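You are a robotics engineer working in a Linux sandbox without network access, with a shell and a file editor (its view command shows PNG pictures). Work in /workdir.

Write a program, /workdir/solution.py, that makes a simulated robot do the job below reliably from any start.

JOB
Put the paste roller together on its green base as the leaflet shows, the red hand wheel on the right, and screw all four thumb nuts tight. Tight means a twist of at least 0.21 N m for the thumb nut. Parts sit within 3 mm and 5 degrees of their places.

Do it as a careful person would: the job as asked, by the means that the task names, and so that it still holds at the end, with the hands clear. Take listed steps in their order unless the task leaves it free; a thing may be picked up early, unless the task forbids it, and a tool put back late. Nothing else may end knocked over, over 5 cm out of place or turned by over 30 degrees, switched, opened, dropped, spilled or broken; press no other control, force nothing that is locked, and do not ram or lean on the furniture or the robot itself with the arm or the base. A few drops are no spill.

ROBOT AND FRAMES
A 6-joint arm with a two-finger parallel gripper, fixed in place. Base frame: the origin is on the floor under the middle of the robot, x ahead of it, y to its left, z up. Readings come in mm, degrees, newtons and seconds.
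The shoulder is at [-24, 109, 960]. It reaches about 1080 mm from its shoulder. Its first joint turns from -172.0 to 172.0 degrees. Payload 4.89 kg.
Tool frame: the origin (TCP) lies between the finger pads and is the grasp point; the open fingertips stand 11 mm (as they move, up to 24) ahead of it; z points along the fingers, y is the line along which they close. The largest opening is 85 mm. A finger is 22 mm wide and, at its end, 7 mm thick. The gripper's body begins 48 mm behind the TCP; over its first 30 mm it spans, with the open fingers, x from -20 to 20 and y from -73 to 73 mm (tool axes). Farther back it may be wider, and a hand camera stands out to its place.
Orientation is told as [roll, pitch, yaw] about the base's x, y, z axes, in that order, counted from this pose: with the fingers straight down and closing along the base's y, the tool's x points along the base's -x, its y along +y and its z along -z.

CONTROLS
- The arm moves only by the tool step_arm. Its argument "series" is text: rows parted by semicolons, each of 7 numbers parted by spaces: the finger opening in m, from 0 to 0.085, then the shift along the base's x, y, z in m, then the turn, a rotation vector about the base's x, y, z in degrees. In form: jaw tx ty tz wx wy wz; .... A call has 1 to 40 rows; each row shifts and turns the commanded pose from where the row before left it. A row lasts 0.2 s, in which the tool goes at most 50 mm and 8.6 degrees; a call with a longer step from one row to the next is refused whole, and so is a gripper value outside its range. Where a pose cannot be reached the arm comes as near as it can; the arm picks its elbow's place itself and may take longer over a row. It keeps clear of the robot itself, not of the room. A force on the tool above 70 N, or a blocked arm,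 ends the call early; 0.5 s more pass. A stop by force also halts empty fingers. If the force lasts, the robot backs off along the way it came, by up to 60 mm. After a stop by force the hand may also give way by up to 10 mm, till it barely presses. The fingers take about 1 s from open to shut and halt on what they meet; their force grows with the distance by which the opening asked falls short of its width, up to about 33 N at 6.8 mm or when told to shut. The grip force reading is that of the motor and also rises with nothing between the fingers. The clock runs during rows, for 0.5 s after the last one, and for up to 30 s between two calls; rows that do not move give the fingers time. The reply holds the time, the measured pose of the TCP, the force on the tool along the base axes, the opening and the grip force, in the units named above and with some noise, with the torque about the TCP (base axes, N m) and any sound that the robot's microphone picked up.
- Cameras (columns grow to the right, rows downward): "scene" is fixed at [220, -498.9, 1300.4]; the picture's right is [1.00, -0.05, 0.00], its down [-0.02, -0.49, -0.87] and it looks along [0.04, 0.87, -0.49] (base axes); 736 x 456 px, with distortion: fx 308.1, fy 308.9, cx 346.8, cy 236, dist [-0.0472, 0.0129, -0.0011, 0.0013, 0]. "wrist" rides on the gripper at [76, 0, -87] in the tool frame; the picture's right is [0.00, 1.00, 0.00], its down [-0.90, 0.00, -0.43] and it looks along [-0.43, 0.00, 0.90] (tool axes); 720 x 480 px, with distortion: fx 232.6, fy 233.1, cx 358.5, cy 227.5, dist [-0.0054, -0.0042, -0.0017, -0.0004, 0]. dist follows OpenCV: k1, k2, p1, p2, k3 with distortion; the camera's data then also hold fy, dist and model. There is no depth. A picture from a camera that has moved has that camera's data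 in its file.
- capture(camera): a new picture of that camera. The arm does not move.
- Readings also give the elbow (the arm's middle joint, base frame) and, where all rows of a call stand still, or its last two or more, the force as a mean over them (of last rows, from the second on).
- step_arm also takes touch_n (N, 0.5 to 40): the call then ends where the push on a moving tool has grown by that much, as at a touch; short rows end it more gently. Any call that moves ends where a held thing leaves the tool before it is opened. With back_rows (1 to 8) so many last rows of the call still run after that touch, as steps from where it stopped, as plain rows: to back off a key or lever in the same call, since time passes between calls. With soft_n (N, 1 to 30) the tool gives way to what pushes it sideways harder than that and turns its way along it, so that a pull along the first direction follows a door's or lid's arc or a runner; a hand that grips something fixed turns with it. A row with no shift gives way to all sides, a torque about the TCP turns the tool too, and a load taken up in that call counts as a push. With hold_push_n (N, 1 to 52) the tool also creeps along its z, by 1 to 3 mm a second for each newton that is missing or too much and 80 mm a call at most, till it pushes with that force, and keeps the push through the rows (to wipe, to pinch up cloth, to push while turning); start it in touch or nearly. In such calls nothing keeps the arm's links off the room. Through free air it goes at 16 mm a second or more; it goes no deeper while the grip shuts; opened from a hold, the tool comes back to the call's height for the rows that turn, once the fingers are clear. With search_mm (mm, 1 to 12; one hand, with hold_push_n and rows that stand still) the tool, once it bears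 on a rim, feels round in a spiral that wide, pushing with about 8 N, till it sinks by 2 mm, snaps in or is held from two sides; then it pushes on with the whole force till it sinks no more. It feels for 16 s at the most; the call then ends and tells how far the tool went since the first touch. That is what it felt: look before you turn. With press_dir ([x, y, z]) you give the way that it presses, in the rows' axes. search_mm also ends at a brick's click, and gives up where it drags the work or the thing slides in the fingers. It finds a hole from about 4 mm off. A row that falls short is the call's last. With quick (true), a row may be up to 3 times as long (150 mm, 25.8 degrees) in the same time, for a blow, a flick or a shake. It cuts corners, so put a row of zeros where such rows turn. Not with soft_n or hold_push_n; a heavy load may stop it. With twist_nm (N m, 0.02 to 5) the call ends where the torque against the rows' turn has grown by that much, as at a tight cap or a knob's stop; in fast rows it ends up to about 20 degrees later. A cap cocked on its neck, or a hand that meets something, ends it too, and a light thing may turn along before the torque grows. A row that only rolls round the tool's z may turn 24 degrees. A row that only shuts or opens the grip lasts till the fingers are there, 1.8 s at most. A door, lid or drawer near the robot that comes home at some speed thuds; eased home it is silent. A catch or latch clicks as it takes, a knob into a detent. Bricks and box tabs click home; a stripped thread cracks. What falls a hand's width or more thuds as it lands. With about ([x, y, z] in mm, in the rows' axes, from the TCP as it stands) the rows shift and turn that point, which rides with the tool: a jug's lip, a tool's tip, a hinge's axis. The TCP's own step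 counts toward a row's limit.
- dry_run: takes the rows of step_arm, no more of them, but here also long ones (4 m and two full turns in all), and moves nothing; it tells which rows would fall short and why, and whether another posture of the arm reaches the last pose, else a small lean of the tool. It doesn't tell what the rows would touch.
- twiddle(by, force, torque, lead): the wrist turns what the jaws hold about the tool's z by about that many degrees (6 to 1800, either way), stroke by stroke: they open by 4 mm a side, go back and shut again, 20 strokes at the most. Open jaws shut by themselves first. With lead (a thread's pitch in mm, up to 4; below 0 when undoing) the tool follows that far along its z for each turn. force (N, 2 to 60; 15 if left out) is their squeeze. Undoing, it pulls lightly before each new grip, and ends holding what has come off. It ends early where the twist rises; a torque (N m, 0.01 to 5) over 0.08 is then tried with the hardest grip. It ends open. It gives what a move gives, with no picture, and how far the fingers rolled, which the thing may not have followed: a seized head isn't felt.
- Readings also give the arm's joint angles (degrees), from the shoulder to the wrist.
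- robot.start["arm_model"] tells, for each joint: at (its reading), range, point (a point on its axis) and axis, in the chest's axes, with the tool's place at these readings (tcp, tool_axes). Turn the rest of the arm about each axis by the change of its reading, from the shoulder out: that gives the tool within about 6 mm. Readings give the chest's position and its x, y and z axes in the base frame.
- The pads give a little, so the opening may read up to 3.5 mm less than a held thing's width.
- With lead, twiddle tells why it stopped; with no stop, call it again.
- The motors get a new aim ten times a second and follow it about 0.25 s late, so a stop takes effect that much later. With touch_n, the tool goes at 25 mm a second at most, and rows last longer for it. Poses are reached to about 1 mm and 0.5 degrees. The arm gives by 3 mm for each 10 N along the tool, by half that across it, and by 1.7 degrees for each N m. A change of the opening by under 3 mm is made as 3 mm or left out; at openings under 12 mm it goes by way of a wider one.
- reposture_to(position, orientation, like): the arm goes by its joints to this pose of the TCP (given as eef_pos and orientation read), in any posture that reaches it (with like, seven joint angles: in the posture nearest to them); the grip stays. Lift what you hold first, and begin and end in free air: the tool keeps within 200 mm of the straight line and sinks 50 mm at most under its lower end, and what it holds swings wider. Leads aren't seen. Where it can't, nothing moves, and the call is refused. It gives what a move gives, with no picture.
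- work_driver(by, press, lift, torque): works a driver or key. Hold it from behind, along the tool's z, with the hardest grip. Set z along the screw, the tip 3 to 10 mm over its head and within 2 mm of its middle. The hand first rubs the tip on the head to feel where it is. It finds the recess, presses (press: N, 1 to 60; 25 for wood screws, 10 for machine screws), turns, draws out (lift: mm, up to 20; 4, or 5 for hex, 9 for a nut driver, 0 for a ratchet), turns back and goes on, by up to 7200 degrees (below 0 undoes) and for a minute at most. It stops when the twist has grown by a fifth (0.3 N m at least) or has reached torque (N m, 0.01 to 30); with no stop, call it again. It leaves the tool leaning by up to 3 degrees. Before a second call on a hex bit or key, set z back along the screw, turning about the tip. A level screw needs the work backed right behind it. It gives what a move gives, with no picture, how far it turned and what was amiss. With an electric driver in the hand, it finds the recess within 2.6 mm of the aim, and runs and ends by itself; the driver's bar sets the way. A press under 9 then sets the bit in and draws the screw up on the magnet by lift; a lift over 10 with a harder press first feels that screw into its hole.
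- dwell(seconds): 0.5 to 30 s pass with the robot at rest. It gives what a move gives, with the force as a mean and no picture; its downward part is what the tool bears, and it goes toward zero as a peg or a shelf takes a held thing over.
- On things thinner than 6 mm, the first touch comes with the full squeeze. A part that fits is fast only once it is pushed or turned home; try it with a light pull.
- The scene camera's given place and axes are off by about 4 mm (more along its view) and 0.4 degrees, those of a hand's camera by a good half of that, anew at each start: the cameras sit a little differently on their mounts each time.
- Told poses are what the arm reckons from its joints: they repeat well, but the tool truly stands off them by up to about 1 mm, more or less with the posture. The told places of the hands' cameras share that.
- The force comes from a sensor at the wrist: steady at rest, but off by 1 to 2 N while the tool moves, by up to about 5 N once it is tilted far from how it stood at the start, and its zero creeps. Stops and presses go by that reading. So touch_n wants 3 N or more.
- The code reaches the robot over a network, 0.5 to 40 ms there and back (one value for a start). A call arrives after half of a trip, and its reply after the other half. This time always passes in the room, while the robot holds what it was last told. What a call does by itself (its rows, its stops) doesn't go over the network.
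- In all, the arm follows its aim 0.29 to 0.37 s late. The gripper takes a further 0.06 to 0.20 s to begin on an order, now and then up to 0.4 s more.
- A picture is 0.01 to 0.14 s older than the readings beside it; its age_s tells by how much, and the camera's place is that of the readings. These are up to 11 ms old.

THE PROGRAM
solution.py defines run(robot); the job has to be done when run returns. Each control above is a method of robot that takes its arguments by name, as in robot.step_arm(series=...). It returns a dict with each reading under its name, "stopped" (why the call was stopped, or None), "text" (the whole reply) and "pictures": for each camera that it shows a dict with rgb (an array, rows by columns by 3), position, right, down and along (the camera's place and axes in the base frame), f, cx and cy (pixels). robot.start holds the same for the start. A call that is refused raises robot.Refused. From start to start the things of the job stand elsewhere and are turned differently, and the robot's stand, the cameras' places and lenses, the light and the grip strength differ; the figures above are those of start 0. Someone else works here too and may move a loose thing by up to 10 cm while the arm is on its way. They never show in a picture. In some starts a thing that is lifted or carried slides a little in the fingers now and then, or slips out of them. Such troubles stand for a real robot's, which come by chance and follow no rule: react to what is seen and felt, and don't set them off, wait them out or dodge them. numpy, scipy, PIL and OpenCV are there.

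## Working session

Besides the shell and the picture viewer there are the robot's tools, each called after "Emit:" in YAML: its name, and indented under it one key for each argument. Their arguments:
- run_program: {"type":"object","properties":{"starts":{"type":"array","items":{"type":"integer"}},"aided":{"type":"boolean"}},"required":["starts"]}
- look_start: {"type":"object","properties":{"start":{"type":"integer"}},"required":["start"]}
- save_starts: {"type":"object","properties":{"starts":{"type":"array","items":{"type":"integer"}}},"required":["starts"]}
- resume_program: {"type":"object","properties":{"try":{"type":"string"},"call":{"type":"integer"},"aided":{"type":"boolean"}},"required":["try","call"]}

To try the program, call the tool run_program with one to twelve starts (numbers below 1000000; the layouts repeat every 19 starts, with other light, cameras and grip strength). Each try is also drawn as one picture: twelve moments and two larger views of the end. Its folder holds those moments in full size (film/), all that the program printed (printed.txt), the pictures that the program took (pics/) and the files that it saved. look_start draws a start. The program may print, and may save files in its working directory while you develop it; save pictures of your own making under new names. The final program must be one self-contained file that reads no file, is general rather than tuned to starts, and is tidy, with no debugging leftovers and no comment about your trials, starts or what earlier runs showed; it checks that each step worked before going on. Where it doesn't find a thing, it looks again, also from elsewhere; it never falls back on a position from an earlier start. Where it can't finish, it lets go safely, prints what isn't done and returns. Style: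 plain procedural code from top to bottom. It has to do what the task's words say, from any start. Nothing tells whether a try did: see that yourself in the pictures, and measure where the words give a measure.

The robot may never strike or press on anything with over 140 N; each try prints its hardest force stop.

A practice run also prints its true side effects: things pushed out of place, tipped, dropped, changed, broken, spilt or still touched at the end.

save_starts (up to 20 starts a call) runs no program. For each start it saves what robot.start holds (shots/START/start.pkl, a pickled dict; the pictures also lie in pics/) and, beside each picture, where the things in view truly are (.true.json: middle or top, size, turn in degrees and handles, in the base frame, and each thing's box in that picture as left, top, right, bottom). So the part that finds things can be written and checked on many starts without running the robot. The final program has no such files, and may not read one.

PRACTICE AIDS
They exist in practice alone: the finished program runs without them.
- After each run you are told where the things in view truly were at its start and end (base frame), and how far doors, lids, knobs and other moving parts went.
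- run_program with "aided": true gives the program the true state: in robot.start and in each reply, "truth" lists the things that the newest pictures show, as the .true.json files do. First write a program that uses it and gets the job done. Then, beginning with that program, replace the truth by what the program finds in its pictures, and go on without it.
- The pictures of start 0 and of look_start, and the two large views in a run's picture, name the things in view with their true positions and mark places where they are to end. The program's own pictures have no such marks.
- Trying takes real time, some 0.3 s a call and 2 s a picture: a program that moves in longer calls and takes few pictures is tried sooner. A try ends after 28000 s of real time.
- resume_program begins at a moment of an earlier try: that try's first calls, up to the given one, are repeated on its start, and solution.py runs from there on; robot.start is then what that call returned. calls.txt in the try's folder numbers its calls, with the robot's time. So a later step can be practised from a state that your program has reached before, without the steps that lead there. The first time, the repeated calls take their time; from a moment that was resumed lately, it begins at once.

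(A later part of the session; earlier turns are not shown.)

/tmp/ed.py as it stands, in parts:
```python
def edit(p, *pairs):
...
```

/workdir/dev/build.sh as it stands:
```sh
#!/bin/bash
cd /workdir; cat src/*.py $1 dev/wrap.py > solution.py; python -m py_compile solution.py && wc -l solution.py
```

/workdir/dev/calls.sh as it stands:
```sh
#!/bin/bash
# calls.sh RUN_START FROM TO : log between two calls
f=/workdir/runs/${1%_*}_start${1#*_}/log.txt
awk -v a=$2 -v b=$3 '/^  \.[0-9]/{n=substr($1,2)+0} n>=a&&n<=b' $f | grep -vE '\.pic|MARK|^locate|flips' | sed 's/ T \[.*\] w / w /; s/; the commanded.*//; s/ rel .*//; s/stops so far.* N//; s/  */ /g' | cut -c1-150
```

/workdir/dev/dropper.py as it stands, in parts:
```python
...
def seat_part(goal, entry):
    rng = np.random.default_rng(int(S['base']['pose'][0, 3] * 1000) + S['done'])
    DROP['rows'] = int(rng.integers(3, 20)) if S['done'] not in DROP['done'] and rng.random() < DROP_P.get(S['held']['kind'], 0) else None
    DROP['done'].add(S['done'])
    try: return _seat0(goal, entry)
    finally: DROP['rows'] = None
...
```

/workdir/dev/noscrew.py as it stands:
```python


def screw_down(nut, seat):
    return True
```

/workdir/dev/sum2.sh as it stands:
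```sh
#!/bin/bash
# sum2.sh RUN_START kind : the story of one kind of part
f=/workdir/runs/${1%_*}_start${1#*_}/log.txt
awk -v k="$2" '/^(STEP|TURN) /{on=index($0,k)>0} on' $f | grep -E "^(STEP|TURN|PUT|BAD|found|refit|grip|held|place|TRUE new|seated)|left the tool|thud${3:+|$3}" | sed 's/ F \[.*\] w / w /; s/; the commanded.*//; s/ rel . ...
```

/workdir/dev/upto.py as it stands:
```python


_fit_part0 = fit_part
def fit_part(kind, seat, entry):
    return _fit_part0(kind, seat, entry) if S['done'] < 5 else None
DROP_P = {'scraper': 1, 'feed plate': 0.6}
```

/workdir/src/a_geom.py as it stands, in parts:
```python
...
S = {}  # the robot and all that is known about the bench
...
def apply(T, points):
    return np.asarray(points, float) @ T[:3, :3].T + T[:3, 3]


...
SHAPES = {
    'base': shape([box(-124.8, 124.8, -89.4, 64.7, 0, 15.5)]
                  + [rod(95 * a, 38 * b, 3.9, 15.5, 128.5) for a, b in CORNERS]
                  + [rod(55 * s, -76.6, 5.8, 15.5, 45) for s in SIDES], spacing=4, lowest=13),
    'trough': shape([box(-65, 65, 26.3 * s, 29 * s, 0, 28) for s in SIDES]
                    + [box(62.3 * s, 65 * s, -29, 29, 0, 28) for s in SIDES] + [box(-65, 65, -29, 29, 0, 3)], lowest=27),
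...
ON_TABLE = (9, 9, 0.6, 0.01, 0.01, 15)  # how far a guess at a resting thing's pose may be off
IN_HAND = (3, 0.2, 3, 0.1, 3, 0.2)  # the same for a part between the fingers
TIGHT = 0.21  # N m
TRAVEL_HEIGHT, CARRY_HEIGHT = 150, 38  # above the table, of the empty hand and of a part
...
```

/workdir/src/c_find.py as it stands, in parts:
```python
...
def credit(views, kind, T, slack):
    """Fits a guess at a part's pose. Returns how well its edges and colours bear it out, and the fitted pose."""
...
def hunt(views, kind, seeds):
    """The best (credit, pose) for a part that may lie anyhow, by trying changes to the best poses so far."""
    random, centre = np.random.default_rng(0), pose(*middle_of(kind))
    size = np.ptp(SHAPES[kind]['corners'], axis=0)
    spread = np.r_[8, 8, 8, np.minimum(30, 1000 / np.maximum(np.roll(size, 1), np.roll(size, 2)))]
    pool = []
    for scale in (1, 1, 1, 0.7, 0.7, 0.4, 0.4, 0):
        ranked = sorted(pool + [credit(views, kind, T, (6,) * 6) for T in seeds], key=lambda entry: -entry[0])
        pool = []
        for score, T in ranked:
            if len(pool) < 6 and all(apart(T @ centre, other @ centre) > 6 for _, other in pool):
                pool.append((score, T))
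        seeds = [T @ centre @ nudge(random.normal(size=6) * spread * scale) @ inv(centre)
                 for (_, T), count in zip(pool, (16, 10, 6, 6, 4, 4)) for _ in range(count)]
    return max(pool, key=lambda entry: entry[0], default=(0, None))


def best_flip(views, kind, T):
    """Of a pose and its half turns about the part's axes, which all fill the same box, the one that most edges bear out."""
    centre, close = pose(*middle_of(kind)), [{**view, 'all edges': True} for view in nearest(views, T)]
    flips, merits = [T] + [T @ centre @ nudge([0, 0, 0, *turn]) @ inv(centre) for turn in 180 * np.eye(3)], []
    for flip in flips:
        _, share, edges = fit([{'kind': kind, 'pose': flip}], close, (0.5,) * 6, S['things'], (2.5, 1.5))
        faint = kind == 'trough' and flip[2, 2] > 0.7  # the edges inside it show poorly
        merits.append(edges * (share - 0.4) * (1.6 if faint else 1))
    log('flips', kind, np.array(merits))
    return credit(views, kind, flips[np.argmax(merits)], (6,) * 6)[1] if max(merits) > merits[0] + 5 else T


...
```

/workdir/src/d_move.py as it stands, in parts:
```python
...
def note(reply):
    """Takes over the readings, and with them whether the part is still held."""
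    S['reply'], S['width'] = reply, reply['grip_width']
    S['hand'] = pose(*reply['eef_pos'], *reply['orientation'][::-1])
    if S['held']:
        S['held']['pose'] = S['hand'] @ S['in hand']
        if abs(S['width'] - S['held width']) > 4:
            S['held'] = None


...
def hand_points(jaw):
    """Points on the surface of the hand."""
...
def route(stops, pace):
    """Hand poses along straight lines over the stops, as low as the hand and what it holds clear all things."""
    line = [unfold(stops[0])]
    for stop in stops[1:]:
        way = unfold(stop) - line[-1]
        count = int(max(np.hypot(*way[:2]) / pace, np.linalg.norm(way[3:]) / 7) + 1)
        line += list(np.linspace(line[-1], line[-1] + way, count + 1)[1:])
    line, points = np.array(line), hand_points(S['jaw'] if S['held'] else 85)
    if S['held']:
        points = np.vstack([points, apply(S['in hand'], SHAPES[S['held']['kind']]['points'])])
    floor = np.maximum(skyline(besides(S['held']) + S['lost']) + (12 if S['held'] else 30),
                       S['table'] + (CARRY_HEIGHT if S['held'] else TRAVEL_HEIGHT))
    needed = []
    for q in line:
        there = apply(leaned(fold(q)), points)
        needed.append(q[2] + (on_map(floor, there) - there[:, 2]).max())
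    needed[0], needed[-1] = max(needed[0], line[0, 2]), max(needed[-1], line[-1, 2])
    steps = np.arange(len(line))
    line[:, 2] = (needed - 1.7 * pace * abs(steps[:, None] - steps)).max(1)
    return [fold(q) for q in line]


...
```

```bash
cd /workdir && cat > /tmp/e1.py <<'E'
from ed import edit
edit('src/c_find.py',("    return credit(views, kind, flips[np.argmax(merits)], (6,) * 6)[1] if max(merits) > merits[0] + 5 else T\n",
"""    slack = ON_TABLE if abs(T[2, :3]).max() > 0.999 else ANYHOW
    return credit(views, kind, flips[np.argmax(merits)], slack)[1] if max(merits) > merits[0] + 5 else T
"""),("credit(views, kind, T, (6,) * 6) for T in seeds","credit(views, kind, T, ANYHOW) for T in seeds"))
edit('src/a_geom.py',("TIGHT = 0.21","ANYHOW = (6,) * 6  # and for one that lies askew\nTIGHT = 0.21"))
edit('src/d_move.py',("""    line, points = np.array(line), hand_points(S['jaw'] if S['held'] else 85)
    if S['held']:
        points = np.vstack([points, apply(S['in hand'], SHAPES[S['held']['kind']]['points'])])
""","""    if S['held']:
        points = np.vstack([hand_points(S['jaw']), apply(S['in hand'], SHAPES[S['held']['kind']]['points'])])
    else:
        points = np.vstack([hand_points(jaw) for jaw in (0, 45, 85)])
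"""),("    needed = []\n","    line, needed = np.array(line), []\n"),
("""    steps = np.arange(len(line))
    line[:, 2] = (needed - 1.7 * pace * abs(steps[:, None] - steps)).max(1)
""","""    gone = np.r_[0, np.cumsum(np.hypot(*np.diff(line[:, :2], axis=0).T))]
    line[:, 2] = (needed - 1.7 * abs(gone[:, None] - gone)).max(1)
"""))
E
PYTHONPATH=dev python /tmp/e1.py
sed -i "s/^DROP_P = {'scraper': 1, 'feed plate': 0.6}/DROP_P = {'scraper': 1}/" dev/upto.py; sed -i 's/rng.integers(3, 20)/rng.integers(*DROP_ROWS)/' dev/dropper.py; echo "DROP_ROWS = (3, 20)" >> dev/dropper.py; echo "DROP_ROWS = (5, 12)" >> dev/upto.py
dev/build.sh "dev/noscrew.py dev/dropper.py dev/upto.py"
```

```text
1375 solution.py
```

Emit:
run_program:
  starts: [8,15,2,6,9,13]
  aided: true

```text
start 8: the program ran to its end; ended at 445 s after 170 calls; force stops 0; side effects: none; picture: runs/024_start8/film.png
truly, at the start (base frame, mm): paste roller base middle [878.0, 117.0, 804.0], turned -96.0 degrees; side cheek middle [899.0, -53.0, 781.0], turned -91.0 degrees; bearing block middle [644.0, 287.0, 753.0], turned 85.0 degrees; bridge middle [748.0, -84.0, 746.0], turned -78.0 degrees; side cheek middle [989.0, -152.0, 781.0], turned -45.0 degrees; bearing block middle [664.0, -8.0, 753.0], turned -105.0 degrees; bridge middle [833.0, -133.0, 746.0], turned -90.0 degrees; paste trough middle [727.0, 188.0, 754.0], turned -94.0 degrees; feed plate middle [778.0, -241.0, 753.0], turned -161.0 degrees; paste drum middle [859.0, 439.0, 772.0], turned -4.0 degrees; rubber roller middle [845.0, 364.0, 772.0], turned -4.0 degrees; scraper middle [841.0, 310.0, 762.0], turned -4.0 degrees; thumb nut middle [676.0, 346.0, 747.0], turned -170.0 degrees; thumb nut middle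 [650.0, 181.0, 747.0], turned 11.0 degrees; thumb nut middle [711.0, -26.0, 747.0], turned 95.0 degrees; thumb nut middle [643.0, 95.0, 747.0], turned -154.0 degrees
truly, at the end (base frame, mm): paste roller base middle [877.0, 117.0, 804.0], turned -96.0 degrees; side cheek middle [899.0, 210.0, 797.0], turned -95.0 degrees; bearing block middle [644.0, 287.0, 753.0], turned 85.0 degrees; bridge middle [748.0, -84.0, 746.0], turned -78.0 degrees; side cheek middle [880.0, 21.0, 797.0], turned -96.0 degrees; bearing block middle [664.0, -8.0, 753.0], turned -105.0 degrees; bridge middle [833.0, -133.0, 746.0], turned -90.0 degrees; paste trough middle [890.0, 115.0, 770.0], turned -95.0 degrees; feed plate middle [839.0, 120.0, 798.0], turned -96.0 degrees; paste drum middle [859.0, 439.0, 772.0], turned -4.0 degrees; rubber roller middle [845.0, 364.0, 772.0], turned -4.0 degrees; scraper middle [916.0, 113.0, 797.0], turned 84.0 degrees; thumb nut middle [676.0, 346.0, 747.0], turned -170.0 degrees; thumb nut middle [650.0, 181.0, 747.0], turned 11.0 degrees; thumb nut middle [711.0, -26.0, 747.0], turned 95.0 degrees; thumb nut middle [643.0, 95.0, 747.0], turned -154.0 degrees
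Not done: drum, block, block, roller, bridge, bridge, nut, nut, nut, nut

start 15: the program ran to its end; ended at 410 s after 164 calls; force stops 0; side effects: none; picture: runs/024_start15/film.png
truly, at the start (base frame, mm): paste roller base middle [767.0, 40.0, 804.0], turned -90.0 degrees; side cheek middle [741.0, -189.0, 781.0], turned -90.0 degrees; bearing block middle [636.0, -18.0, 753.0], turned -117.0 degrees; bridge middle [676.0, -138.0, 746.0], turned -93.0 degrees; side cheek middle [652.0, -371.0, 781.0], turned 102.0 degrees; bearing block middle [654.0, -85.0, 753.0], turned 50.0 degrees; bridge middle [558.0, -264.0, 746.0], turned -70.0 degrees; paste trough middle [629.0, 100.0, 754.0], turned -90.0 degrees; feed plate middle [756.0, -282.0, 753.0], turned 6.0 degrees; paste drum middle [715.0, 330.0, 772.0], turned 3.0 degrees; rubber roller middle [711.0, 253.0, 772.0], turned 3.0 degrees; scraper middle [713.0, 200.0, 762.0], turned 3.0 degrees; thumb nut middle [559.0, 193.0, 747.0], turned 24.0 degrees; thumb nut middle [532.0, 60.0, 747.0], turned -30.0 degrees; thumb nut middle [574.0, -59.0, 747.0], turned 83.0 degrees; thumb nut middle [544.0, -4.0, 747.0], turned 43.0 degrees
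truly, at the end (base frame, mm): paste roller base middle [768.0, 40.0, 804.0], turned -90.0 degrees; side cheek middle [780.0, 135.0, 797.0], turned -90.0 degrees; bearing block middle [636.0, -18.0, 753.0], turned -117.0 degrees; bridge middle [676.0, -138.0, 746.0], turned -93.0 degrees; side cheek middle [780.0, -55.0, 797.0], turned 90.0 degrees; bearing block middle [654.0, -85.0, 753.0], turned 50.0 degrees; bridge middle [558.0, -264.0, 746.0], turned -70.0 degrees; paste trough middle [780.0, 40.0, 770.0], turned 90.0 degrees; feed plate middle [730.0, 40.0, 798.0], turned -90.0 degrees; paste drum middle [715.0, 330.0, 772.0], turned 3.0 degrees; rubber roller middle [711.0, 253.0, 772.0], turned 3.0 degrees; scraper middle [807.0, 40.0, 797.0], turned -90.0 degrees; thumb nut middle [559.0, 193.0, 747.0], turned 24.0 degrees; thumb nut middle [532.0, 60.0, 747.0], turned -30.0 degrees; thumb nut middle [574.0, -59.0, 747.0], turned 83.0 degrees; thumb nut middle [544.0, -4.0, 747.0], turned 43.0 degrees
Not done: drum, block, block, roller, bridge, bridge, nut, nut, nut, nut

start 2: the program ran to its end; ended at 418 s after 170 calls; force stops 0; side effects: none; picture: runs/024_start2/film.png
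truly, at the start (base frame, mm): paste roller base middle [734.0, 167.0, 804.0], turned -86.0 degrees; side cheek middle [699.0, -56.0, 781.0], turned -174.0 degrees; bearing block middle [507.0, -120.0, 753.0], turned 16.0 degrees; bridge middle [562.0, -57.0, 746.0], turned -81.0 degrees; side cheek middle [799.0, -153.0, 781.0], turned 70.0 degrees; bearing block middle [476.0, 254.0, 753.0], turned 99.0 degrees; bridge middle [610.0, -143.0, 746.0], turned -96.0 degrees; paste trough middle [572.0, 176.0, 754.0], turned -93.0 degrees; feed plate middle [574.0, -250.0, 753.0], turned 13.0 degrees; paste drum middle [669.0, 470.0, 772.0], turned -4.0 degrees; rubber roller middle [655.0, 395.0, 772.0], turned -4.0 degrees; scraper middle [651.0, 341.0, 762.0], turned -4.0 degrees; thumb nut middle [537.0, 285.0, 747.0], turned -136.0 degrees; thumb nut middle [479.0, 178.0, 747.0], turned -170.0 degrees; thumb nut middle [495.0, 2.0, 747.0], turned -28.0 degrees; thumb nut middle [612.0, 27.0, 747.0], turned -177.0 degrees
truly, at the end (base frame, mm): paste roller base middle [734.0, 167.0, 804.0], turned -86.0 degrees; side cheek middle [753.0, 73.0, 797.0], turned -86.0 degrees; bearing block middle [507.0, -120.0, 753.0], turned 16.0 degrees; bridge middle [562.0, -57.0, 746.0], turned -81.0 degrees; side cheek middle [739.0, 263.0, 797.0], turned 94.0 degrees; bearing block middle [476.0, 254.0, 753.0], turned 99.0 degrees; bridge middle [610.0, -143.0, 746.0], turned -96.0 degrees; paste trough middle [746.0, 168.0, 770.0], turned 94.0 degrees; feed plate middle [696.0, 164.0, 798.0], turned -86.0 degrees; paste drum middle [669.0, 470.0, 772.0], turned -4.0 degrees; rubber roller middle [655.0, 395.0, 772.0], turned -4.0 degrees; scraper middle [773.0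, 169.0, 797.0], turned 94.0 degrees; thumb nut middle [537.0, 281.0, 747.0], turned -137.0 degrees; thumb nut middle [479.0, 178.0, 747.0], turned -170.0 degrees; thumb nut middle [495.0, 2.0, 747.0], turned -28.0 degrees; thumb nut middle [612.0, 27.0, 747.0], turned -177.0 degrees
Not done: drum, block, block, roller, bridge, bridge, nut, nut, nut, nut

start 6: the program ran to its end; ended at 476 s after 187 calls; force stops 0; side effects: none; picture: runs/024_start6/film.png
truly, at the start (base frame, mm): paste roller base middle [929.0, 64.0, 804.0], turned -94.0 degrees; side cheek middle [964.0, -143.0, 781.0], turned -91.0 degrees; bearing block middle [692.0, -60.0, 753.0], turned 176.0 degrees; bridge middle [782.0, -44.0, 746.0], turned 14.0 degrees; side cheek middle [946.0, -219.0, 781.0], turned -94.0 degrees; bearing block middle [659.0, 153.0, 753.0], turned -178.0 degrees; bridge middle [807.0, -194.0, 746.0], turned -55.0 degrees; paste trough middle [778.0, 104.0, 754.0], turned -88.0 degrees; feed plate middle [794.0, -330.0, 753.0], turned 20.0 degrees; paste drum middle [856.0, 365.0, 772.0], turned -3.0 degrees; rubber roller middle [845.0, 289.0, 772.0], turned -3.0 degrees; scraper middle [842.0, 236.0, 762.0], turned -3.0 degrees; thumb nut middle [711.0, 165.0, 747.0], turned 42.0 degrees; thumb nut middle [714.0, 101.0, 747.0], turned -86.0 degrees; thumb nut middle [707.0, 44.0, 747.0], turned -82.0 degrees; thumb nut middle [712.0, -126.0, 747.0], turned -88.0 degrees
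truly, at the end (base frame, mm): paste roller base middle [929.0, 64.0, 804.0], turned -94.0 degrees; side cheek middle [947.0, 158.0, 797.0], turned -94.0 degrees; bearing block middle [692.0, -60.0, 753.0], turned 176.0 degrees; bridge middle [782.0, -44.0, 746.0], turned 14.0 degrees; side cheek middle [935.0, -32.0, 797.0], turned -94.0 degrees; bearing block middle [659.0, 153.0, 753.0], turned -178.0 degrees; bridge middle [807.0, -194.0, 746.0], turned -55.0 degrees; paste trough middle [941.0, 63.0, 770.0], turned 86.0 degrees; feed plate middle [890.0, 67.0, 798.0], turned -94.0 degrees; paste drum middle [856.0, 365.0, 772.0], turned -3.0 degrees; rubber roller middle [845.0, 289.0, 772.0], turned -3.0 degrees; scraper middle [967.0, 62.0, 797.0], turned 86.0 degrees; thumb nut middle [711.0, 165.0, 747.0], turned 42.0 degrees; thumb nut middle [714.0, 101.0, 747.0], turned -86.0 degrees; thumb nut middle [707.0, 44.0, 747.0], turned -82.0 degrees; thumb nut middle [712.0, -126.0, 747.0], turned -88.0 degrees
Not done: drum, block, block, roller, bridge, bridge, nut, nut, nut, nut

start 9: the program ran to its end; ended at 493 s after 189 calls; force stops 0; side effects: none; picture: runs/024_start9/film.png
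truly, at the start (base frame, mm): paste roller base middle [830.0, 54.0, 804.0], turned -87.0 degrees; side cheek middle [887.0, -169.0, 781.0], turned -153.0 degrees; bearing block middle [646.0, -75.0, 753.0], turned -145.0 degrees; bridge middle [644.0, -215.0, 746.0], turned 3.0 degrees; side cheek middle [561.0, -156.0, 781.0], turned -1.0 degrees; bearing block middle [566.0, 270.0, 753.0], turned 76.0 degrees; bridge middle [789.0, -164.0, 746.0], turned -24.0 degrees; paste trough middle [675.0, 94.0, 754.0], turned -95.0 degrees; feed plate middle [795.0, -281.0, 753.0], turned 2.0 degrees; paste drum middle [789.0, 356.0, 772.0], turned 9.0 degrees; rubber roller middle [792.0, 280.0, 772.0], turned 9.0 degrees; scraper middle [801.0, 227.0, 762.0], turned 9.0 degrees; thumb nut middle [647.0, 236.0, 747.0], turned -85.0 degrees; thumb nut middle [576.0, 152.0, 747.0], turned -39.0 degrees; thumb nut middle [699.0, -14.0, 747.0], turned 167.0 degrees; thumb nut middle [557.0, 41.0, 747.0], turned 19.0 degrees
truly, at the end (base frame, mm): paste roller base middle [830.0, 54.0, 804.0], turned -87.0 degrees; side cheek middle [839.0, 149.0, 797.0], turned -87.0 degrees; bearing block middle [646.0, -75.0, 753.0], turned -145.0 degrees; bridge middle [644.0, -215.0, 746.0], turned 3.0 degrees; side cheek middle [847.0, -40.0, 797.0], turned -87.0 degrees; bearing block middle [566.0, 270.0, 753.0], turned 76.0 degrees; bridge middle [789.0, -164.0, 746.0], turned -24.0 degrees; paste trough middle [843.0, 54.0, 770.0], turned 93.0 degrees; feed plate middle [792.0, 52.0, 798.0], turned -87.0 degrees; paste drum middle [789.0, 356.0, 772.0], turned 9.0 degrees; rubber roller middle [792.0, 280.0, 772.0], turned 9.0 degrees; scraper middle [869.0, 56.0, 797.0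], turned 93.0 degrees; thumb nut middle [647.0, 236.0, 747.0], turned -85.0 degrees; thumb nut middle [576.0, 152.0, 747.0], turned -39.0 degrees; thumb nut middle [699.0, -14.0, 747.0], turned 167.0 degrees; thumb nut middle [557.0, 41.0, 747.0], turned 19.0 degrees
Not done: drum, block, block, roller, bridge, bridge, nut, nut, nut, nut

start 13: the program ran to its end; ended at 421 s after 169 calls; force stops 0; side effects: none; picture: runs/024_start13/film.png
truly, at the start (base frame, mm): paste roller base middle [828.0, 100.0, 804.0], turned -92.0 degrees; side cheek middle [841.0, -69.0, 781.0], turned -82.0 degrees; bearing block middle [589.0, 17.0, 753.0], turned -160.0 degrees; bridge middle [635.0, -109.0, 746.0], turned 107.0 degrees; side cheek middle [771.0, -135.0, 781.0], turned 65.0 degrees; bearing block middle [661.0, 11.0, 753.0], turned 94.0 degrees; bridge middle [712.0, -233.0, 746.0], turned -142.0 degrees; paste trough middle [691.0, 169.0, 754.0], turned -97.0 degrees; feed plate middle [937.0, -235.0, 753.0], turned -9.0 degrees; paste drum middle [773.0, 424.0, 772.0], turned 3.0 degrees; rubber roller middle [769.0, 348.0, 772.0], turned 3.0 degrees; scraper middle [772.0, 294.0, 762.0], turned 3.0 degrees; thumb nut middle [602.0, 338.0, 747.0], turned 118.0 degrees; thumb nut middle [602.0, 252.0, 747.0], turned -29.0 degrees; thumb nut middle [605.0, 140.0, 747.0], turned -137.0 degrees; thumb nut middle [593.0, -42.0, 747.0], turned 39.0 degrees
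truly, at the end (base frame, mm): paste roller base middle [828.0, 100.0, 804.0], turned -92.0 degrees; side cheek middle [844.0, 195.0, 797.0], turned -92.0 degrees; bearing block middle [589.0, 17.0, 753.0], turned -160.0 degrees; bridge middle [635.0, -109.0, 746.0], turned 107.0 degrees; side cheek middle [837.0, 5.0, 797.0], turned 87.0 degrees; bearing block middle [661.0, 11.0, 753.0], turned 94.0 degrees; bridge middle [712.0, -233.0, 746.0], turned -142.0 degrees; paste trough middle [841.0, 99.0, 770.0], turned -92.0 degrees; feed plate middle [790.0, 102.0, 798.0], turned -92.0 degrees; paste drum middle [773.0, 424.0, 772.0], turned 3.0 degrees; rubber roller middle [769.0, 348.0, 772.0], turned 3.0 degrees; scraper middle [867.0, 98.0, 797.0], turned -92.0 degrees; thumb nut middle [602.0, 338.0, 747.0], turned 118.0 degrees; thumb nut middle [602.0, 252.0, 747.0], turned -29.0 degrees; thumb nut middle [605.0, 140.0, 747.0], turned -137.0 degrees; thumb nut middle [593.0, -42.0, 747.0], turned 39.0 degrees
Not done: drum, block, block, roller, bridge, bridge, nut, nut, nut, nut
```

```bash
cd /workdir && for d in runs/024*; do echo $(basename $d) $(grep -E '^(STEP|TURN) (scraper|drag)|BAD grip' $d/log.txt | awk '{print $1,$2=="drag"?"drag":$3}' | tr '\n' ' '); done; cat > dev/late.py <<'E'
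DROP_P = {'trough': 0.3, 'cheek': 0.25, 'feed plate': 0.3, 'drum': 0.4, 'roller': 0.4, 'block': 0.4, 'bridge': 0.4, 'nut': 0.5}
DROP_ROWS = (3, 15)
E
dev/build.sh "dev/noscrew.py dev/dropper.py dev/late.py"
```

```text
024_start13 STEP 0.96 TURN 17.1 TURN 10.1 STEP 1.07
024_start15 STEP 1.67 TURN 14.36 TURN 10.11 STEP 1.0
024_start2 STEP 0.92 TURN 22.32 TURN 10.11 STEP 1.03
024_start6 STEP 2.59 TURN 54.7 BAD TURN 15.0 TURN 10.09 STEP 3.03
024_start8 STEP 0.87 TURN 18.12 TURN 10.12 STEP 1.87
024_start9 STEP 0.95 TURN 202.6 TURN drag TURN 18.01 TURN 10.38 STEP 1.39
1370 solution.py
```

Emit:
run_program:
  starts: [9,13,14,16,17,11,4,10]
  aided: true

```text
start 9: the program ran to its end; ended at 883 s after 397 calls; force stops 0; side effects: none; picture: runs/025_start9/film.png
truly, at the start (base frame, mm): paste roller base middle [830.0, 54.0, 804.0], turned -87.0 degrees; side cheek middle [887.0, -169.0, 781.0], turned -153.0 degrees; bearing block middle [646.0, -75.0, 753.0], turned -145.0 degrees; bridge middle [644.0, -215.0, 746.0], turned 3.0 degrees; side cheek middle [561.0, -156.0, 781.0], turned -1.0 degrees; bearing block middle [566.0, 270.0, 753.0], turned 76.0 degrees; bridge middle [789.0, -164.0, 746.0], turned -24.0 degrees; paste trough middle [675.0, 94.0, 754.0], turned -95.0 degrees; feed plate middle [795.0, -281.0, 753.0], turned 2.0 degrees; paste drum middle [789.0, 356.0, 772.0], turned 9.0 degrees; rubber roller middle [792.0, 280.0, 772.0], turned 9.0 degrees; scraper middle [801.0, 227.0, 762.0], turned 9.0 degrees; thumb nut middle [647.0, 236.0, 747.0], turned -85.0 degrees; thumb nut middle [576.0, 152.0, 747.0], turned -39.0 degrees; thumb nut middle [699.0, -14.0, 747.0], turned 167.0 degrees; thumb nut middle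 [557.0, 41.0, 747.0], turned 19.0 degrees
truly, at the end (base frame, mm): paste roller base middle [830.0, 54.0, 804.0], turned -87.0 degrees; side cheek middle [838.0, 150.0, 797.0], turned -88.0 degrees; bearing block middle [847.0, -41.0, 810.0], turned -87.0 degrees; bridge middle [838.0, 150.0, 844.0], turned 92.0 degrees; side cheek middle [847.0, -40.0, 797.0], turned -87.0 degrees; bearing block middle [839.0, 150.0, 810.0], turned 92.0 degrees; bridge middle [847.0, -40.0, 844.0], turned 92.0 degrees; paste trough middle [841.0, 54.0, 770.0], turned 93.0 degrees; feed plate middle [792.0, 53.0, 798.0], turned -87.0 degrees; paste drum middle [843.0, 47.0, 792.0], turned -87.0 degrees; rubber roller middle [843.0, 55.0, 829.0], turned -87.0 degrees; scraper middle [869.0, 56.0, 797.0], turned -88.0 degrees; thumb nut middle [884.0, -38.0, 865.0], turned -39.0 degrees; thumb nut middle [808.0, -42.0, 865.0], turned -70.0 degrees; thumb nut middle [876.0, 151.0, 865.0], turned 142.0 degrees; thumb nut middle [800.0, 148.0, 865.0], turned 7.0 degrees
The paste roller is together and its four nuts are tight.

start 13: the program ran to its end; ended at 899 s after 455 calls; force stops 0; side effects: none; picture: runs/025_start13/film.png
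truly, at the start (base frame, mm): paste roller base middle [828.0, 100.0, 804.0], turned -92.0 degrees; side cheek middle [841.0, -69.0, 781.0], turned -82.0 degrees; bearing block middle [589.0, 17.0, 753.0], turned -160.0 degrees; bridge middle [635.0, -109.0, 746.0], turned 107.0 degrees; side cheek middle [771.0, -135.0, 781.0], turned 65.0 degrees; bearing block middle [661.0, 11.0, 753.0], turned 94.0 degrees; bridge middle [712.0, -233.0, 746.0], turned -142.0 degrees; paste trough middle [691.0, 169.0, 754.0], turned -97.0 degrees; feed plate middle [937.0, -235.0, 753.0], turned -9.0 degrees; paste drum middle [773.0, 424.0, 772.0], turned 3.0 degrees; rubber roller middle [769.0, 348.0, 772.0], turned 3.0 degrees; scraper middle [772.0, 294.0, 762.0], turned 3.0 degrees; thumb nut middle [602.0, 338.0, 747.0], turned 118.0 degrees; thumb nut middle [602.0, 252.0, 747.0], turned -29.0 degrees; thumb nut middle [605.0, 140.0, 747.0], turned -137.0 degrees; thumb nut middle [593.0, -42.0, 747.0], turned 39.0 degrees
truly, at the end (base frame, mm): paste roller base middle [828.0, 101.0, 804.0], turned -92.0 degrees; side cheek middle [844.0, 195.0, 797.0], turned -92.0 degrees; bearing block middle [837.0, 5.0, 810.0], turned -92.0 degrees; bridge middle [844.0, 195.0, 844.0], turned 88.0 degrees; side cheek middle [837.0, 5.0, 797.0], turned 88.0 degrees; bearing block middle [844.0, 195.0, 810.0], turned 88.0 degrees; bridge middle [837.0, 6.0, 844.0], turned -92.0 degrees; paste trough middle [841.0, 100.0, 770.0], turned -92.0 degrees; feed plate middle [789.0, 102.0, 798.0], turned -92.0 degrees; paste drum middle [840.0, 91.0, 792.0], turned -92.0 degrees; rubber roller middle [840.0, 100.0, 829.0], turned 88.0 degrees; scraper middle [867.0, 100.0,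 797.0], turned 88.0 degrees; thumb nut middle [875.0, 4.0, 865.0], turned -142.0 degrees; thumb nut middle [806.0, 196.0, 865.0], turned -5.0 degrees; thumb nut middle [881.0, 194.0, 865.0], turned -107.0 degrees; thumb nut middle [799.0, 6.0, 865.0], turned 175.0 degrees
The paste roller is together and its four nuts are tight.

start 14: the program ran to its end; ended at 849 s after 416 calls; force stops 0; side effects: none; picture: runs/025_start14/film.png
truly, at the start (base frame, mm): paste roller base middle [862.0, 159.0, 804.0], turned -94.0 degrees; side cheek middle [905.0, -47.0, 781.0], turned -91.0 degrees; bearing block middle [687.0, -129.0, 753.0], turned -55.0 degrees; bridge middle [772.0, -30.0, 746.0], turned 108.0 degrees; side cheek middle [1011.0, -156.0, 781.0], turned 166.0 degrees; bearing block middle [637.0, -40.0, 753.0], turned -120.0 degrees; bridge middle [898.0, -106.0, 746.0], turned -108.0 degrees; paste trough middle [725.0, 212.0, 754.0], turned -90.0 degrees; feed plate middle [803.0, -215.0, 753.0], turned -11.0 degrees; paste drum middle [857.0, 452.0, 772.0], turned -1.0 degrees; rubber roller middle [847.0, 376.0, 772.0], turned -1.0 degrees; scraper middle [847.0, 322.0, 762.0], turned -1.0 degrees; thumb nut middle [655.0, 311.0, 747.0], turned -108.0 degrees; thumb nut middle [647.0, 160.0, 747.0], turned 28.0 degrees; thumb nut middle [718.0, 98.0, 747.0], turned -145.0 degrees; thumb nut middle [798.0, -117.0, 747.0], turned -16.0 degrees
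truly, at the end (base frame, mm): paste roller base middle [861.0, 159.0, 804.0], turned -94.0 degrees; side cheek middle [881.0, 254.0, 797.0], turned -94.0 degrees; bearing block middle [868.0, 63.0, 810.0], turned -94.0 degrees; bridge middle [881.0, 253.0, 844.0], turned 86.0 degrees; side cheek middle [868.0, 64.0, 797.0], turned 86.0 degrees; bearing block middle [881.0, 253.0, 810.0], turned -94.0 degrees; bridge middle [867.0, 64.0, 844.0], turned -94.0 degrees; paste trough middle [874.0, 158.0, 770.0], turned -94.0 degrees; feed plate middle [823.0, 162.0, 798.0], turned -94.0 degrees; paste drum middle [874.0, 150.0, 792.0], turned -94.0 degrees; rubber roller middle [875.0, 158.0, 829.0], turned 86.0 degrees; scraper middle [901.0, 158.0, 797.0], turned 86.0 degrees; thumb nut middle [830.0, 66.0, 865.0], turned -76.0 degrees; thumb nut middle [842.0, 256.0, 865.0], turned 37.0 degrees; thumb nut middle [906.0, 61.0, 865.0], turned -77.0 degrees; thumb nut middle [918.0, 251.0, 865.0], turned -43.0 degrees
The paste roller is together and its four nuts are tight.

start 16: the program ran to its end; ended at 928 s after 442 calls; force stops 0; side effects: none; picture: runs/025_start16/film.png
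truly, at the start (base frame, mm): paste roller base middle [856.0, 206.0, 804.0], turned -88.0 degrees; side cheek middle [976.0, -90.0, 781.0], turned 170.0 degrees; bearing block middle [648.0, 430.0, 753.0], turned 119.0 degrees; bridge middle [873.0, -90.0, 746.0], turned 85.0 degrees; side cheek middle [918.0, -1.0, 781.0], turned 84.0 degrees; bearing block middle [813.0, 19.0, 753.0], turned 102.0 degrees; bridge middle [689.0, -98.0, 746.0], turned 135.0 degrees; paste trough middle [715.0, 274.0, 754.0], turned -92.0 degrees; feed plate middle [793.0, -194.0, 753.0], turned -1.0 degrees; paste drum middle [804.0, 519.0, 772.0], turned -2.0 degrees; rubber roller middle [793.0, 443.0, 772.0], turned -2.0 degrees; scraper middle [792.0, 390.0, 762.0], turned -2.0 degrees; thumb nut middle [643.0, 338.0, 747.0], turned 23.0 degrees; thumb nut middle [644.0, 273.0, 747.0], turned -125.0 degrees; thumb nut middle [643.0, 207.0, 747.0], turned 163.0 degrees; thumb nut middle [669.0, 102.0, 747.0], turned 63.0 degrees
truly, at the end (base frame, mm): paste roller base middle [855.0, 206.0, 804.0], turned -88.0 degrees; side cheek middle [871.0, 111.0, 797.0], turned 92.0 degrees; bearing block middle [864.0, 302.0, 810.0], turned 92.0 degrees; bridge middle [864.0, 301.0, 844.0], turned 92.0 degrees; side cheek middle [864.0, 301.0, 797.0], turned 92.0 degrees; bearing block middle [872.0, 111.0, 810.0], turned 91.0 degrees; bridge middle [871.0, 112.0, 844.0], turned 92.0 degrees; paste trough middle [868.0, 207.0, 770.0], turned 92.0 degrees; feed plate middle [817.0, 205.0, 798.0], turned -88.0 degrees; paste drum middle [868.0, 198.0, 792.0], turned -88.0 degrees; rubber roller middle [868.0, 206.0, 829.0], turned -88.0 degrees; scraper middle [894.0, 208.0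, 797.0], turned -88.0 degrees; thumb nut middle [902.0, 303.0, 865.0], turned 6.0 degrees; thumb nut middle [826.0, 300.0, 865.0], turned -139.0 degrees; thumb nut middle [833.0, 110.0, 865.0], turned 98.0 degrees; thumb nut middle [909.0, 113.0, 865.0], turned 142.0 degrees
The paste roller is together and its four nuts are tight.

start 17: the program ran to its end; ended at 1135 s after 533 calls; force stops 0; side effects: none; picture: runs/025_start17/film.png
truly, at the start (base frame, mm): paste roller base middle [907.0, 169.0, 804.0], turned -89.0 degrees; side cheek middle [915.0, -41.0, 781.0], turned 85.0 degrees; bearing block middle [686.0, -36.0, 753.0], turned 98.0 degrees; bridge middle [858.0, 6.0, 746.0], turned -88.0 degrees; side cheek middle [957.0, -99.0, 781.0], turned -86.0 degrees; bearing block middle [700.0, -95.0, 753.0], turned -113.0 degrees; bridge middle [790.0, -84.0, 746.0], turned -121.0 degrees; paste trough middle [771.0, 213.0, 754.0], turned -85.0 degrees; feed plate middle [857.0, -237.0, 753.0], turned 19.0 degrees; paste drum middle [869.0, 459.0, 772.0], turned 0.0 degrees; rubber roller middle [861.0, 383.0, 772.0], turned 0.0 degrees; scraper middle [861.0, 329.0, 762.0], turned 0.0 degrees; thumb nut middle [702.0, 333.0, 747.0], turned 176.0 degrees; thumb nut middle [703.0, 193.0, 747.0], turned 77.0 degrees; thumb nut middle [758.0, 52.0, 747.0], turned 68.0 degrees; thumb nut middle [692.0, 51.0, 747.0], turned 104.0 degrees
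truly, at the end (base frame, mm): paste roller base middle [907.0, 169.0, 804.0], turned -89.0 degrees; side cheek middle [921.0, 74.0, 797.0], turned 91.0 degrees; bearing block middle [921.0, 74.0, 810.0], turned 91.0 degrees; bridge middle [921.0, 75.0, 844.0], turned 91.0 degrees; side cheek middle [917.0, 265.0, 797.0], turned -89.0 degrees; bearing block middle [917.0, 265.0, 810.0], turned -89.0 degrees; bridge middle [917.0, 264.0, 844.0], turned -89.0 degrees; paste trough middle [920.0, 169.0, 770.0], turned -89.0 degrees; feed plate middle [868.0, 169.0, 798.0], turned -89.0 degrees; paste drum middle [920.0, 161.0, 792.0], turned -89.0 degrees; rubber roller middle [920.0, 170.0, 829.0], turned -89.0 degrees; scraper middle [945.0, 170.0, 797.0], turned 91.0 degrees; thumb nut middle [956.0, 265.0, 865.0], turned -177.0 degrees; thumb nut middle [883.0, 73.0, 865.0], turned 3.0 degrees; thumb nut middle [880.0, 263.0, 865.0], turned 38.0 degrees; thumb nut middle [959.0, 75.0, 865.0], turned -141.0 degrees
The paste roller is together and its four nuts are tight.

start 11: the program ran to its end; ended at 1270 s after 500 calls; force stops 0; side effects: none; picture: runs/025_start11/film.png
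truly, at the start (base frame, mm): paste roller base middle [933.0, 47.0, 804.0], turned -85.0 degrees; side cheek middle [955.0, -134.0, 781.0], turned -73.0 degrees; bearing block middle [832.0, -219.0, 753.0], turned -8.0 degrees; bridge middle [747.0, -68.0, 746.0], turned -84.0 degrees; side cheek middle [921.0, -207.0, 781.0], turned -100.0 degrees; bearing block middle [701.0, 56.0, 753.0], turned -46.0 degrees; bridge middle [786.0, -132.0, 746.0], turned -113.0 degrees; paste trough middle [771.0, 72.0, 754.0], turned -95.0 degrees; feed plate middle [972.0, -339.0, 753.0], turned -4.0 degrees; paste drum middle [906.0, 353.0, 772.0], turned -10.0 degrees; rubber roller middle [884.0, 279.0, 772.0], turned -10.0 degrees; scraper middle [874.0, 227.0, 762.0], turned -10.0 degrees; thumb nut middle [703.0, 200.0, 747.0], turned 93.0 degrees; thumb nut middle [698.0, 137.0, 747.0], turned 169.0 degrees; thumb nut middle [687.0, 0.0, 747.0], turned -17.0 degrees; thumb nut middle [695.0, -177.0, 747.0], turned 9.0 degrees
truly, at the end (base frame, mm): paste roller base middle [933.0, 47.0, 804.0], turned -85.0 degrees; side cheek middle [953.0, -48.0, 797.0], turned -85.0 degrees; bearing block middle [953.0, -48.0, 810.0], turned -85.0 degrees; bridge middle [770.0, -87.0, 792.0], turned -120.0 degrees; side cheek middle [937.0, 142.0, 797.0], turned -85.0 degrees; bearing block middle [937.0, 142.0, 810.0], turned -85.0 degrees; bridge middle [937.0, 143.0, 844.0], turned -85.0 degrees; paste trough middle [945.0, 48.0, 770.0], turned 95.0 degrees; feed plate middle [894.0, 44.0, 798.0], turned -85.0 degrees; paste drum middle [945.0, 39.0, 792.0], turned -85.0 degrees; rubber roller middle [944.0, 46.0, 829.0], turned -85.0 degrees; scraper middle [970.0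, 48.0, 797.0], turned -85.0 degrees; thumb nut middle [703.0, 200.0, 747.0], turned 93.0 degrees; thumb nut middle [698.0, 137.0, 747.0], turned 169.0 degrees; thumb nut middle [687.0, 0.0, 747.0], turned -17.0 degrees; thumb nut middle [695.0, -177.0, 747.0], turned 9.0 degrees
Not done: bridge, nut, nut, nut, nut

start 4: the program ran to its end; ended at 1070 s after 502 calls; force stops 0; side effects: none; picture: runs/025_start4/film.png
truly, at the start (base frame, mm): paste roller base middle [812.0, 164.0, 804.0], turned -93.0 degrees; side cheek middle [833.0, -34.0, 781.0], turned -74.0 degrees; bearing block middle [631.0, 90.0, 753.0], turned -167.0 degrees; bridge middle [692.0, -57.0, 746.0], turned -90.0 degrees; side cheek middle [724.0, -104.0, 781.0], turned -101.0 degrees; bearing block middle [615.0, -110.0, 753.0], turned 42.0 degrees; bridge middle [716.0, -164.0, 746.0], turned 105.0 degrees; paste trough middle [669.0, 210.0, 754.0], turned -85.0 degrees; feed plate middle [930.0, -214.0, 753.0], turned -3.0 degrees; paste drum middle [692.0, 457.0, 772.0], turned 0.0 degrees; rubber roller middle [684.0, 381.0, 772.0], turned 0.0 degrees; scraper middle [684.0, 327.0, 762.0], turned 0.0 degrees; thumb nut middle [596.0, 232.0, 747.0], turned -78.0 degrees; thumb nut middle [586.0, 166.0, 747.0], turned -87.0 degrees; thumb nut middle [649.0, -13.0, 747.0], turned -173.0 degrees; thumb nut middle [600.0, 31.0, 747.0], turned 163.0 degrees
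truly, at the end (base frame, mm): paste roller base middle [812.0, 164.0, 804.0], turned -93.0 degrees; side cheek middle [820.0, 69.0, 797.0], turned 87.0 degrees; bearing block middle [819.0, 69.0, 810.0], turned -93.0 degrees; bridge middle [831.0, 258.0, 844.0], turned -93.0 degrees; side cheek middle [831.0, 259.0, 797.0], turned -93.0 degrees; bearing block middle [831.0, 258.0, 810.0], turned 86.0 degrees; bridge middle [819.0, 68.0, 844.0], turned 86.0 degrees; paste trough middle [825.0, 164.0, 770.0], turned 87.0 degrees; feed plate middle [774.0, 167.0, 798.0], turned -93.0 degrees; paste drum middle [825.0, 155.0, 792.0], turned -93.0 degrees; rubber roller middle [826.0, 164.0, 829.0], turned 87.0 degrees; scraper middle [851.0, 163.0, 797.0], turned 87.0 degrees; thumb nut middle [781.0, 71.0, 865.0], turned -72.0 degrees; thumb nut middle [868.0, 256.0, 865.0], turned -77.0 degrees; thumb nut middle [793.0, 261.0, 865.0], turned -147.0 degrees; thumb nut middle [857.0, 66.0, 865.0], turned 140.0 degrees
The paste roller is together and its four nuts are tight.

start 10: the program ran to its end; ended at 1638 s after 588 calls; force stops 0; side effects: none; picture: runs/025_start10/film.png
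truly, at the start (base frame, mm): paste roller base middle [786.0, 65.0, 804.0], turned -88.0 degrees; side cheek middle [858.0, -282.0, 781.0], turned 95.0 degrees; bearing block middle [837.0, -177.0, 753.0], turned -17.0 degrees; bridge middle [724.0, -109.0, 746.0], turned -92.0 degrees; side cheek middle [619.0, -18.0, 781.0], turned -84.0 degrees; bearing block middle [866.0, -115.0, 753.0], turned -78.0 degrees; bridge middle [663.0, -212.0, 746.0], turned -83.0 degrees; paste trough middle [645.0, 107.0, 754.0], turned -80.0 degrees; feed plate middle [637.0, -302.0, 753.0], turned 13.0 degrees; paste drum middle [775.0, 361.0, 772.0], turned -8.0 degrees; rubber roller middle [755.0, 287.0, 772.0], turned -8.0 degrees; scraper middle [576.0, 294.0, 752.0], turned 77.0 degrees; thumb nut middle [544.0, 125.0, 747.0], turned 25.0 degrees; thumb nut middle [564.0, 54.0, 747.0], turned -31.0 degrees; thumb nut middle [613.0, -161.0, 747.0], turned -165.0 degrees; thumb nut middle [530.0, -4.0, 747.0], turned 102.0 degrees
truly, at the end (base frame, mm): paste roller base middle [785.0, 65.0, 804.0], turned -88.0 degrees; side cheek middle [794.0, 160.0, 797.0], turned 92.0 degrees; bearing block middle [795.0, 160.0, 810.0], turned 92.0 degrees; bridge middle [702.0, 18.0, 789.0], turned -89.0 degrees; side cheek middle [799.0, -30.0, 797.0], turned -88.0 degrees; bearing block middle [799.0, -30.0, 810.0], turned -89.0 degrees; bridge middle [795.0, 160.0, 844.0], turned -88.0 degrees; paste trough middle [798.0, 65.0, 770.0], turned -88.0 degrees; feed plate middle [746.0, 64.0, 798.0], turned -89.0 degrees; paste drum middle [797.0, 57.0, 792.0], turned -89.0 degrees; rubber roller middle [797.0, 65.0, 829.0], turned -88.0 degrees; scraper middle [823.0,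 66.0, 797.0], turned -89.0 degrees; thumb nut middle [544.0, 125.0, 747.0], turned 25.0 degrees; thumb nut middle [564.0, 54.0, 747.0], turned -31.0 degrees; thumb nut middle [613.0, -161.0, 747.0], turned -165.0 degrees; thumb nut middle [530.0, -4.0, 747.0], turned 102.0 degrees
Not done: bridge, nut, nut, nut, nut
```

```bash
cd /workdir; cp src/*.py src_old3/; grep -c 'BAD luck' runs/025*/log.txt | tr '\n' ' '; echo; dev/sum2.sh 025_11 bridge | grep -vE '^(held|PUT)' | sed -n '6,48p'; echo =====; dev/sum2.sh 025_10 bridge | grep -vE '^(held|PUT)' | sed -n '6,36p'
```

```text
runs/025_start10/log.txt:2 runs/025_start11/log.txt:2 runs/025_start13/log.txt:6 runs/025_start14/log.txt:4 runs/025_start16/log.txt:6 runs/025_start17/log.txt:7 runs/025_start4/log.txt:5 runs/025_start9/log.txt:5 
found bridge [ 784.99 -122.54 746.53] [160.98 0. 0. ] 0.88
STEP bridge 0.92 [ 0. 0. 26.73] [180. -0. 0.] 22 34
refit bridge [0.07 0.1 0.23] [-0. -0. 0.02] 0.99 114
grip 22.1 23.4
TRUE new ('bridge', 938, 143, 844, -85, 0)
seated? bridge [-0.17 0.05 0.15] [-0.06 0.13 -0.23] 0.92
STEP bridge 0.88 [ 0. 0. 26.73] [ 0. -0. 0.] 22 34
refit bridge [0.76 0.04 0.46] [ 0. -0. -0.01] 0.99 114
grip 22.1 26.5
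 .239 518.2 [747.5, -66.3, 810.1] [-0.1, 0, 5.6] w 12.9 0.1 stopped in row 1: the held thing left the tool
TRUE new ('bridge', 748, -74, 751, 3, 90)
found bridge [747.7 -72.66 752.04] [ 3.28 -0. 90. ] 0.86
TURN bridge 14 [-15.63 15.63 6. ] [ 45. -0. -90.] 12 24
refit bridge [-0.62 -0.15 -0.28] [ 0. -0. 0.03] 0.97 94
grip 11.9 21.9
place 0.77 [764.8 -82. 792.42] [778.02 -71.12 808.3 -39.13 22.54 0. 59.98]
TRUE new ('bridge', 770, -87, 792, -120, 90)
found bridge [925.83 43.77 823.11] [95.11 -1.14 63.71] 0.73
TURN bridge 291.18 [19.64 26.75 6. ] [165. -0. 90.] 12 17
TURN drag bridge [-45. 0.] [924.2 49.86 860.13 -14.49 -3.88 0. -75. ]
grip [924.6 50.2 859. ]
found bridge [1023.42 42.57 778.56] [87.59 4.41 62.05] 0.67
TURN bridge 332.49 [-30.63 15.63 6. ] [-135. -0. 90.] 12 24
TURN drag bridge [-22.5 -38.97] [1017.33 44.2 818.43 -3.88 -14.49 0. -15. ]
grip [1018.1 44.4 776.8]
found bridge [1022.4 26.2 782.65] [92.17 -3.13 60.65] 0.66
TURN bridge 322.84 [-9.62 16.95 6. ] [-150. -0. 90.] 12 17
TURN drag bridge [-22.5 -38.97] [1017.95 30.65 821.42 -10.61 -10.61 0. -45. ]
grip [1018. 30.4 791.8]
TRUE new ('rubber roller', 944, 47, 829, -85, 18)
found bridge [1021.28 5.59 785.24] [85.61 8.02 63.25] 0.48
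TURN bridge 153.27 [-19.64 17.32 6. ] [-165. -0. 90.] 12 17
TURN drag bridge [-22.5 -38.97] [1021.28 5.59 829.01 0. 0. 0. -30. ]
grip [1020.9 5.5 829.4]
found bridge [1021.2 5.41 785.48] [91.6 -2.34 62.88] 0.42
TURN bridge 209.32 [-15. 17.54 6. ] [180. -0. 90.] 12 17
TURN drag bridge [-22.5 -38.97] [1021.2 5.41 824.39 0. 0. 0. -30. ]
grip [1020.9 5.2 828.3]
found bridge [1029.32 7.99 771.5 ] [95.93 -9.88 60.55] 0.67
TURN bridge 309.2 [-15. 17.54 6. ] [180. -0. 90.] 12 24
TURN drag bridge [-22.5 -38.97] [1030.95 14.07 816. -14.49 3.88 0. 75. ]
grip [1030.5 14. 801.6]
TRUE new ('rubber roller', 944, 47, 829, -85, 36)
=====
found not bridge [839.13 79.2 802.1 ] [74.94 9.13 57.89] 0.04
found bridge [885.92 22.96 772.26] [93.91 -5.42 56.35] 0.49
STEP bridge 0.88 [ 0. 0. 26.73] [ 0. -0. 0.] 22 34
refit bridge [ 0.44 -0.45 0.25] [ 0. -0. -0.04] 0.97 114
grip 22 21.3
TRUE new ('bridge', 795, 160, 844, -87, 0)
TRUE new ('paste drum', 799, 57, 792, -88, 14)
seated? bridge [-0.04 -0.06 0.08] [-0.07 -0.16 0.56] 0.95
TURN bridge 322.5 [-4.64 17.32 6. ] [-165. -0. 90.] 12 24
TURN drag bridge [-11.65 -43.47] [892.22 22.96 812.95 0. 15. 0. 0. ]
grip [892.3 22.6 785.3]
found not bridge [903.03 97.13 750.52] [90.65 0.04 66.68] 0.13
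found not bridge [905.77 -1.65 749.72] [89.98 -0.23 56.73] 0.36
found bridge [894.02 14.32 768.18] [83.15 10.59 56.72] 0.46
TURN bridge 262.68 [-19.64 17.32 6. ] [-165. -0. 90.] 12 24
TURN drag bridge [-11.65 -43.47] [894.02 14.32 814.06 0. 0. 0. 0. ]
grip [894.2 14.2 774.3]
found not bridge [900.28 87.73 753.03] [96.26 -4.76 62.14] 0.19
found bridge [894.28 26.89 761.4 ] [88.61 2.01 59.01] 0.52
TURN bridge 333.38 [-19.64 17.32 6. ] [-165. -0. 90.] 12 24
TURN drag bridge [-11.65 -43.47] [894.28 26.89 800.01 0. 0. 0. 0. ]
grip [894.3 27. 774.5]
found bridge [892.08 80.99 772.18] [90.56 -0.66 62.03] 0.46
TURN bridge 333.95 [-30.63 15.63 6. ] [-135. -0. 90.] 12 24
TURN drag bridge [-22.5 -38.97] [892.08 80.99 809.62 0. 0. 0. 0. ]
grip [892. 80.8 770.5]
found not bridge [903.86 87.79 750.99] [90.37 0.96 66.08] 0.11
found bridge [895.49 58.55 763.94] [90.58 -0.69 48.94] 0.42
TURN bridge 343.47 [-15.63 15.63 6. ] [-135. -0. 90.] 12 24
TURN drag bridge [-11.65 -43.47] [895.49 58.55 801.11 0. 0. 0. 0. ]
grip [895.8 58.9 775.3]
```

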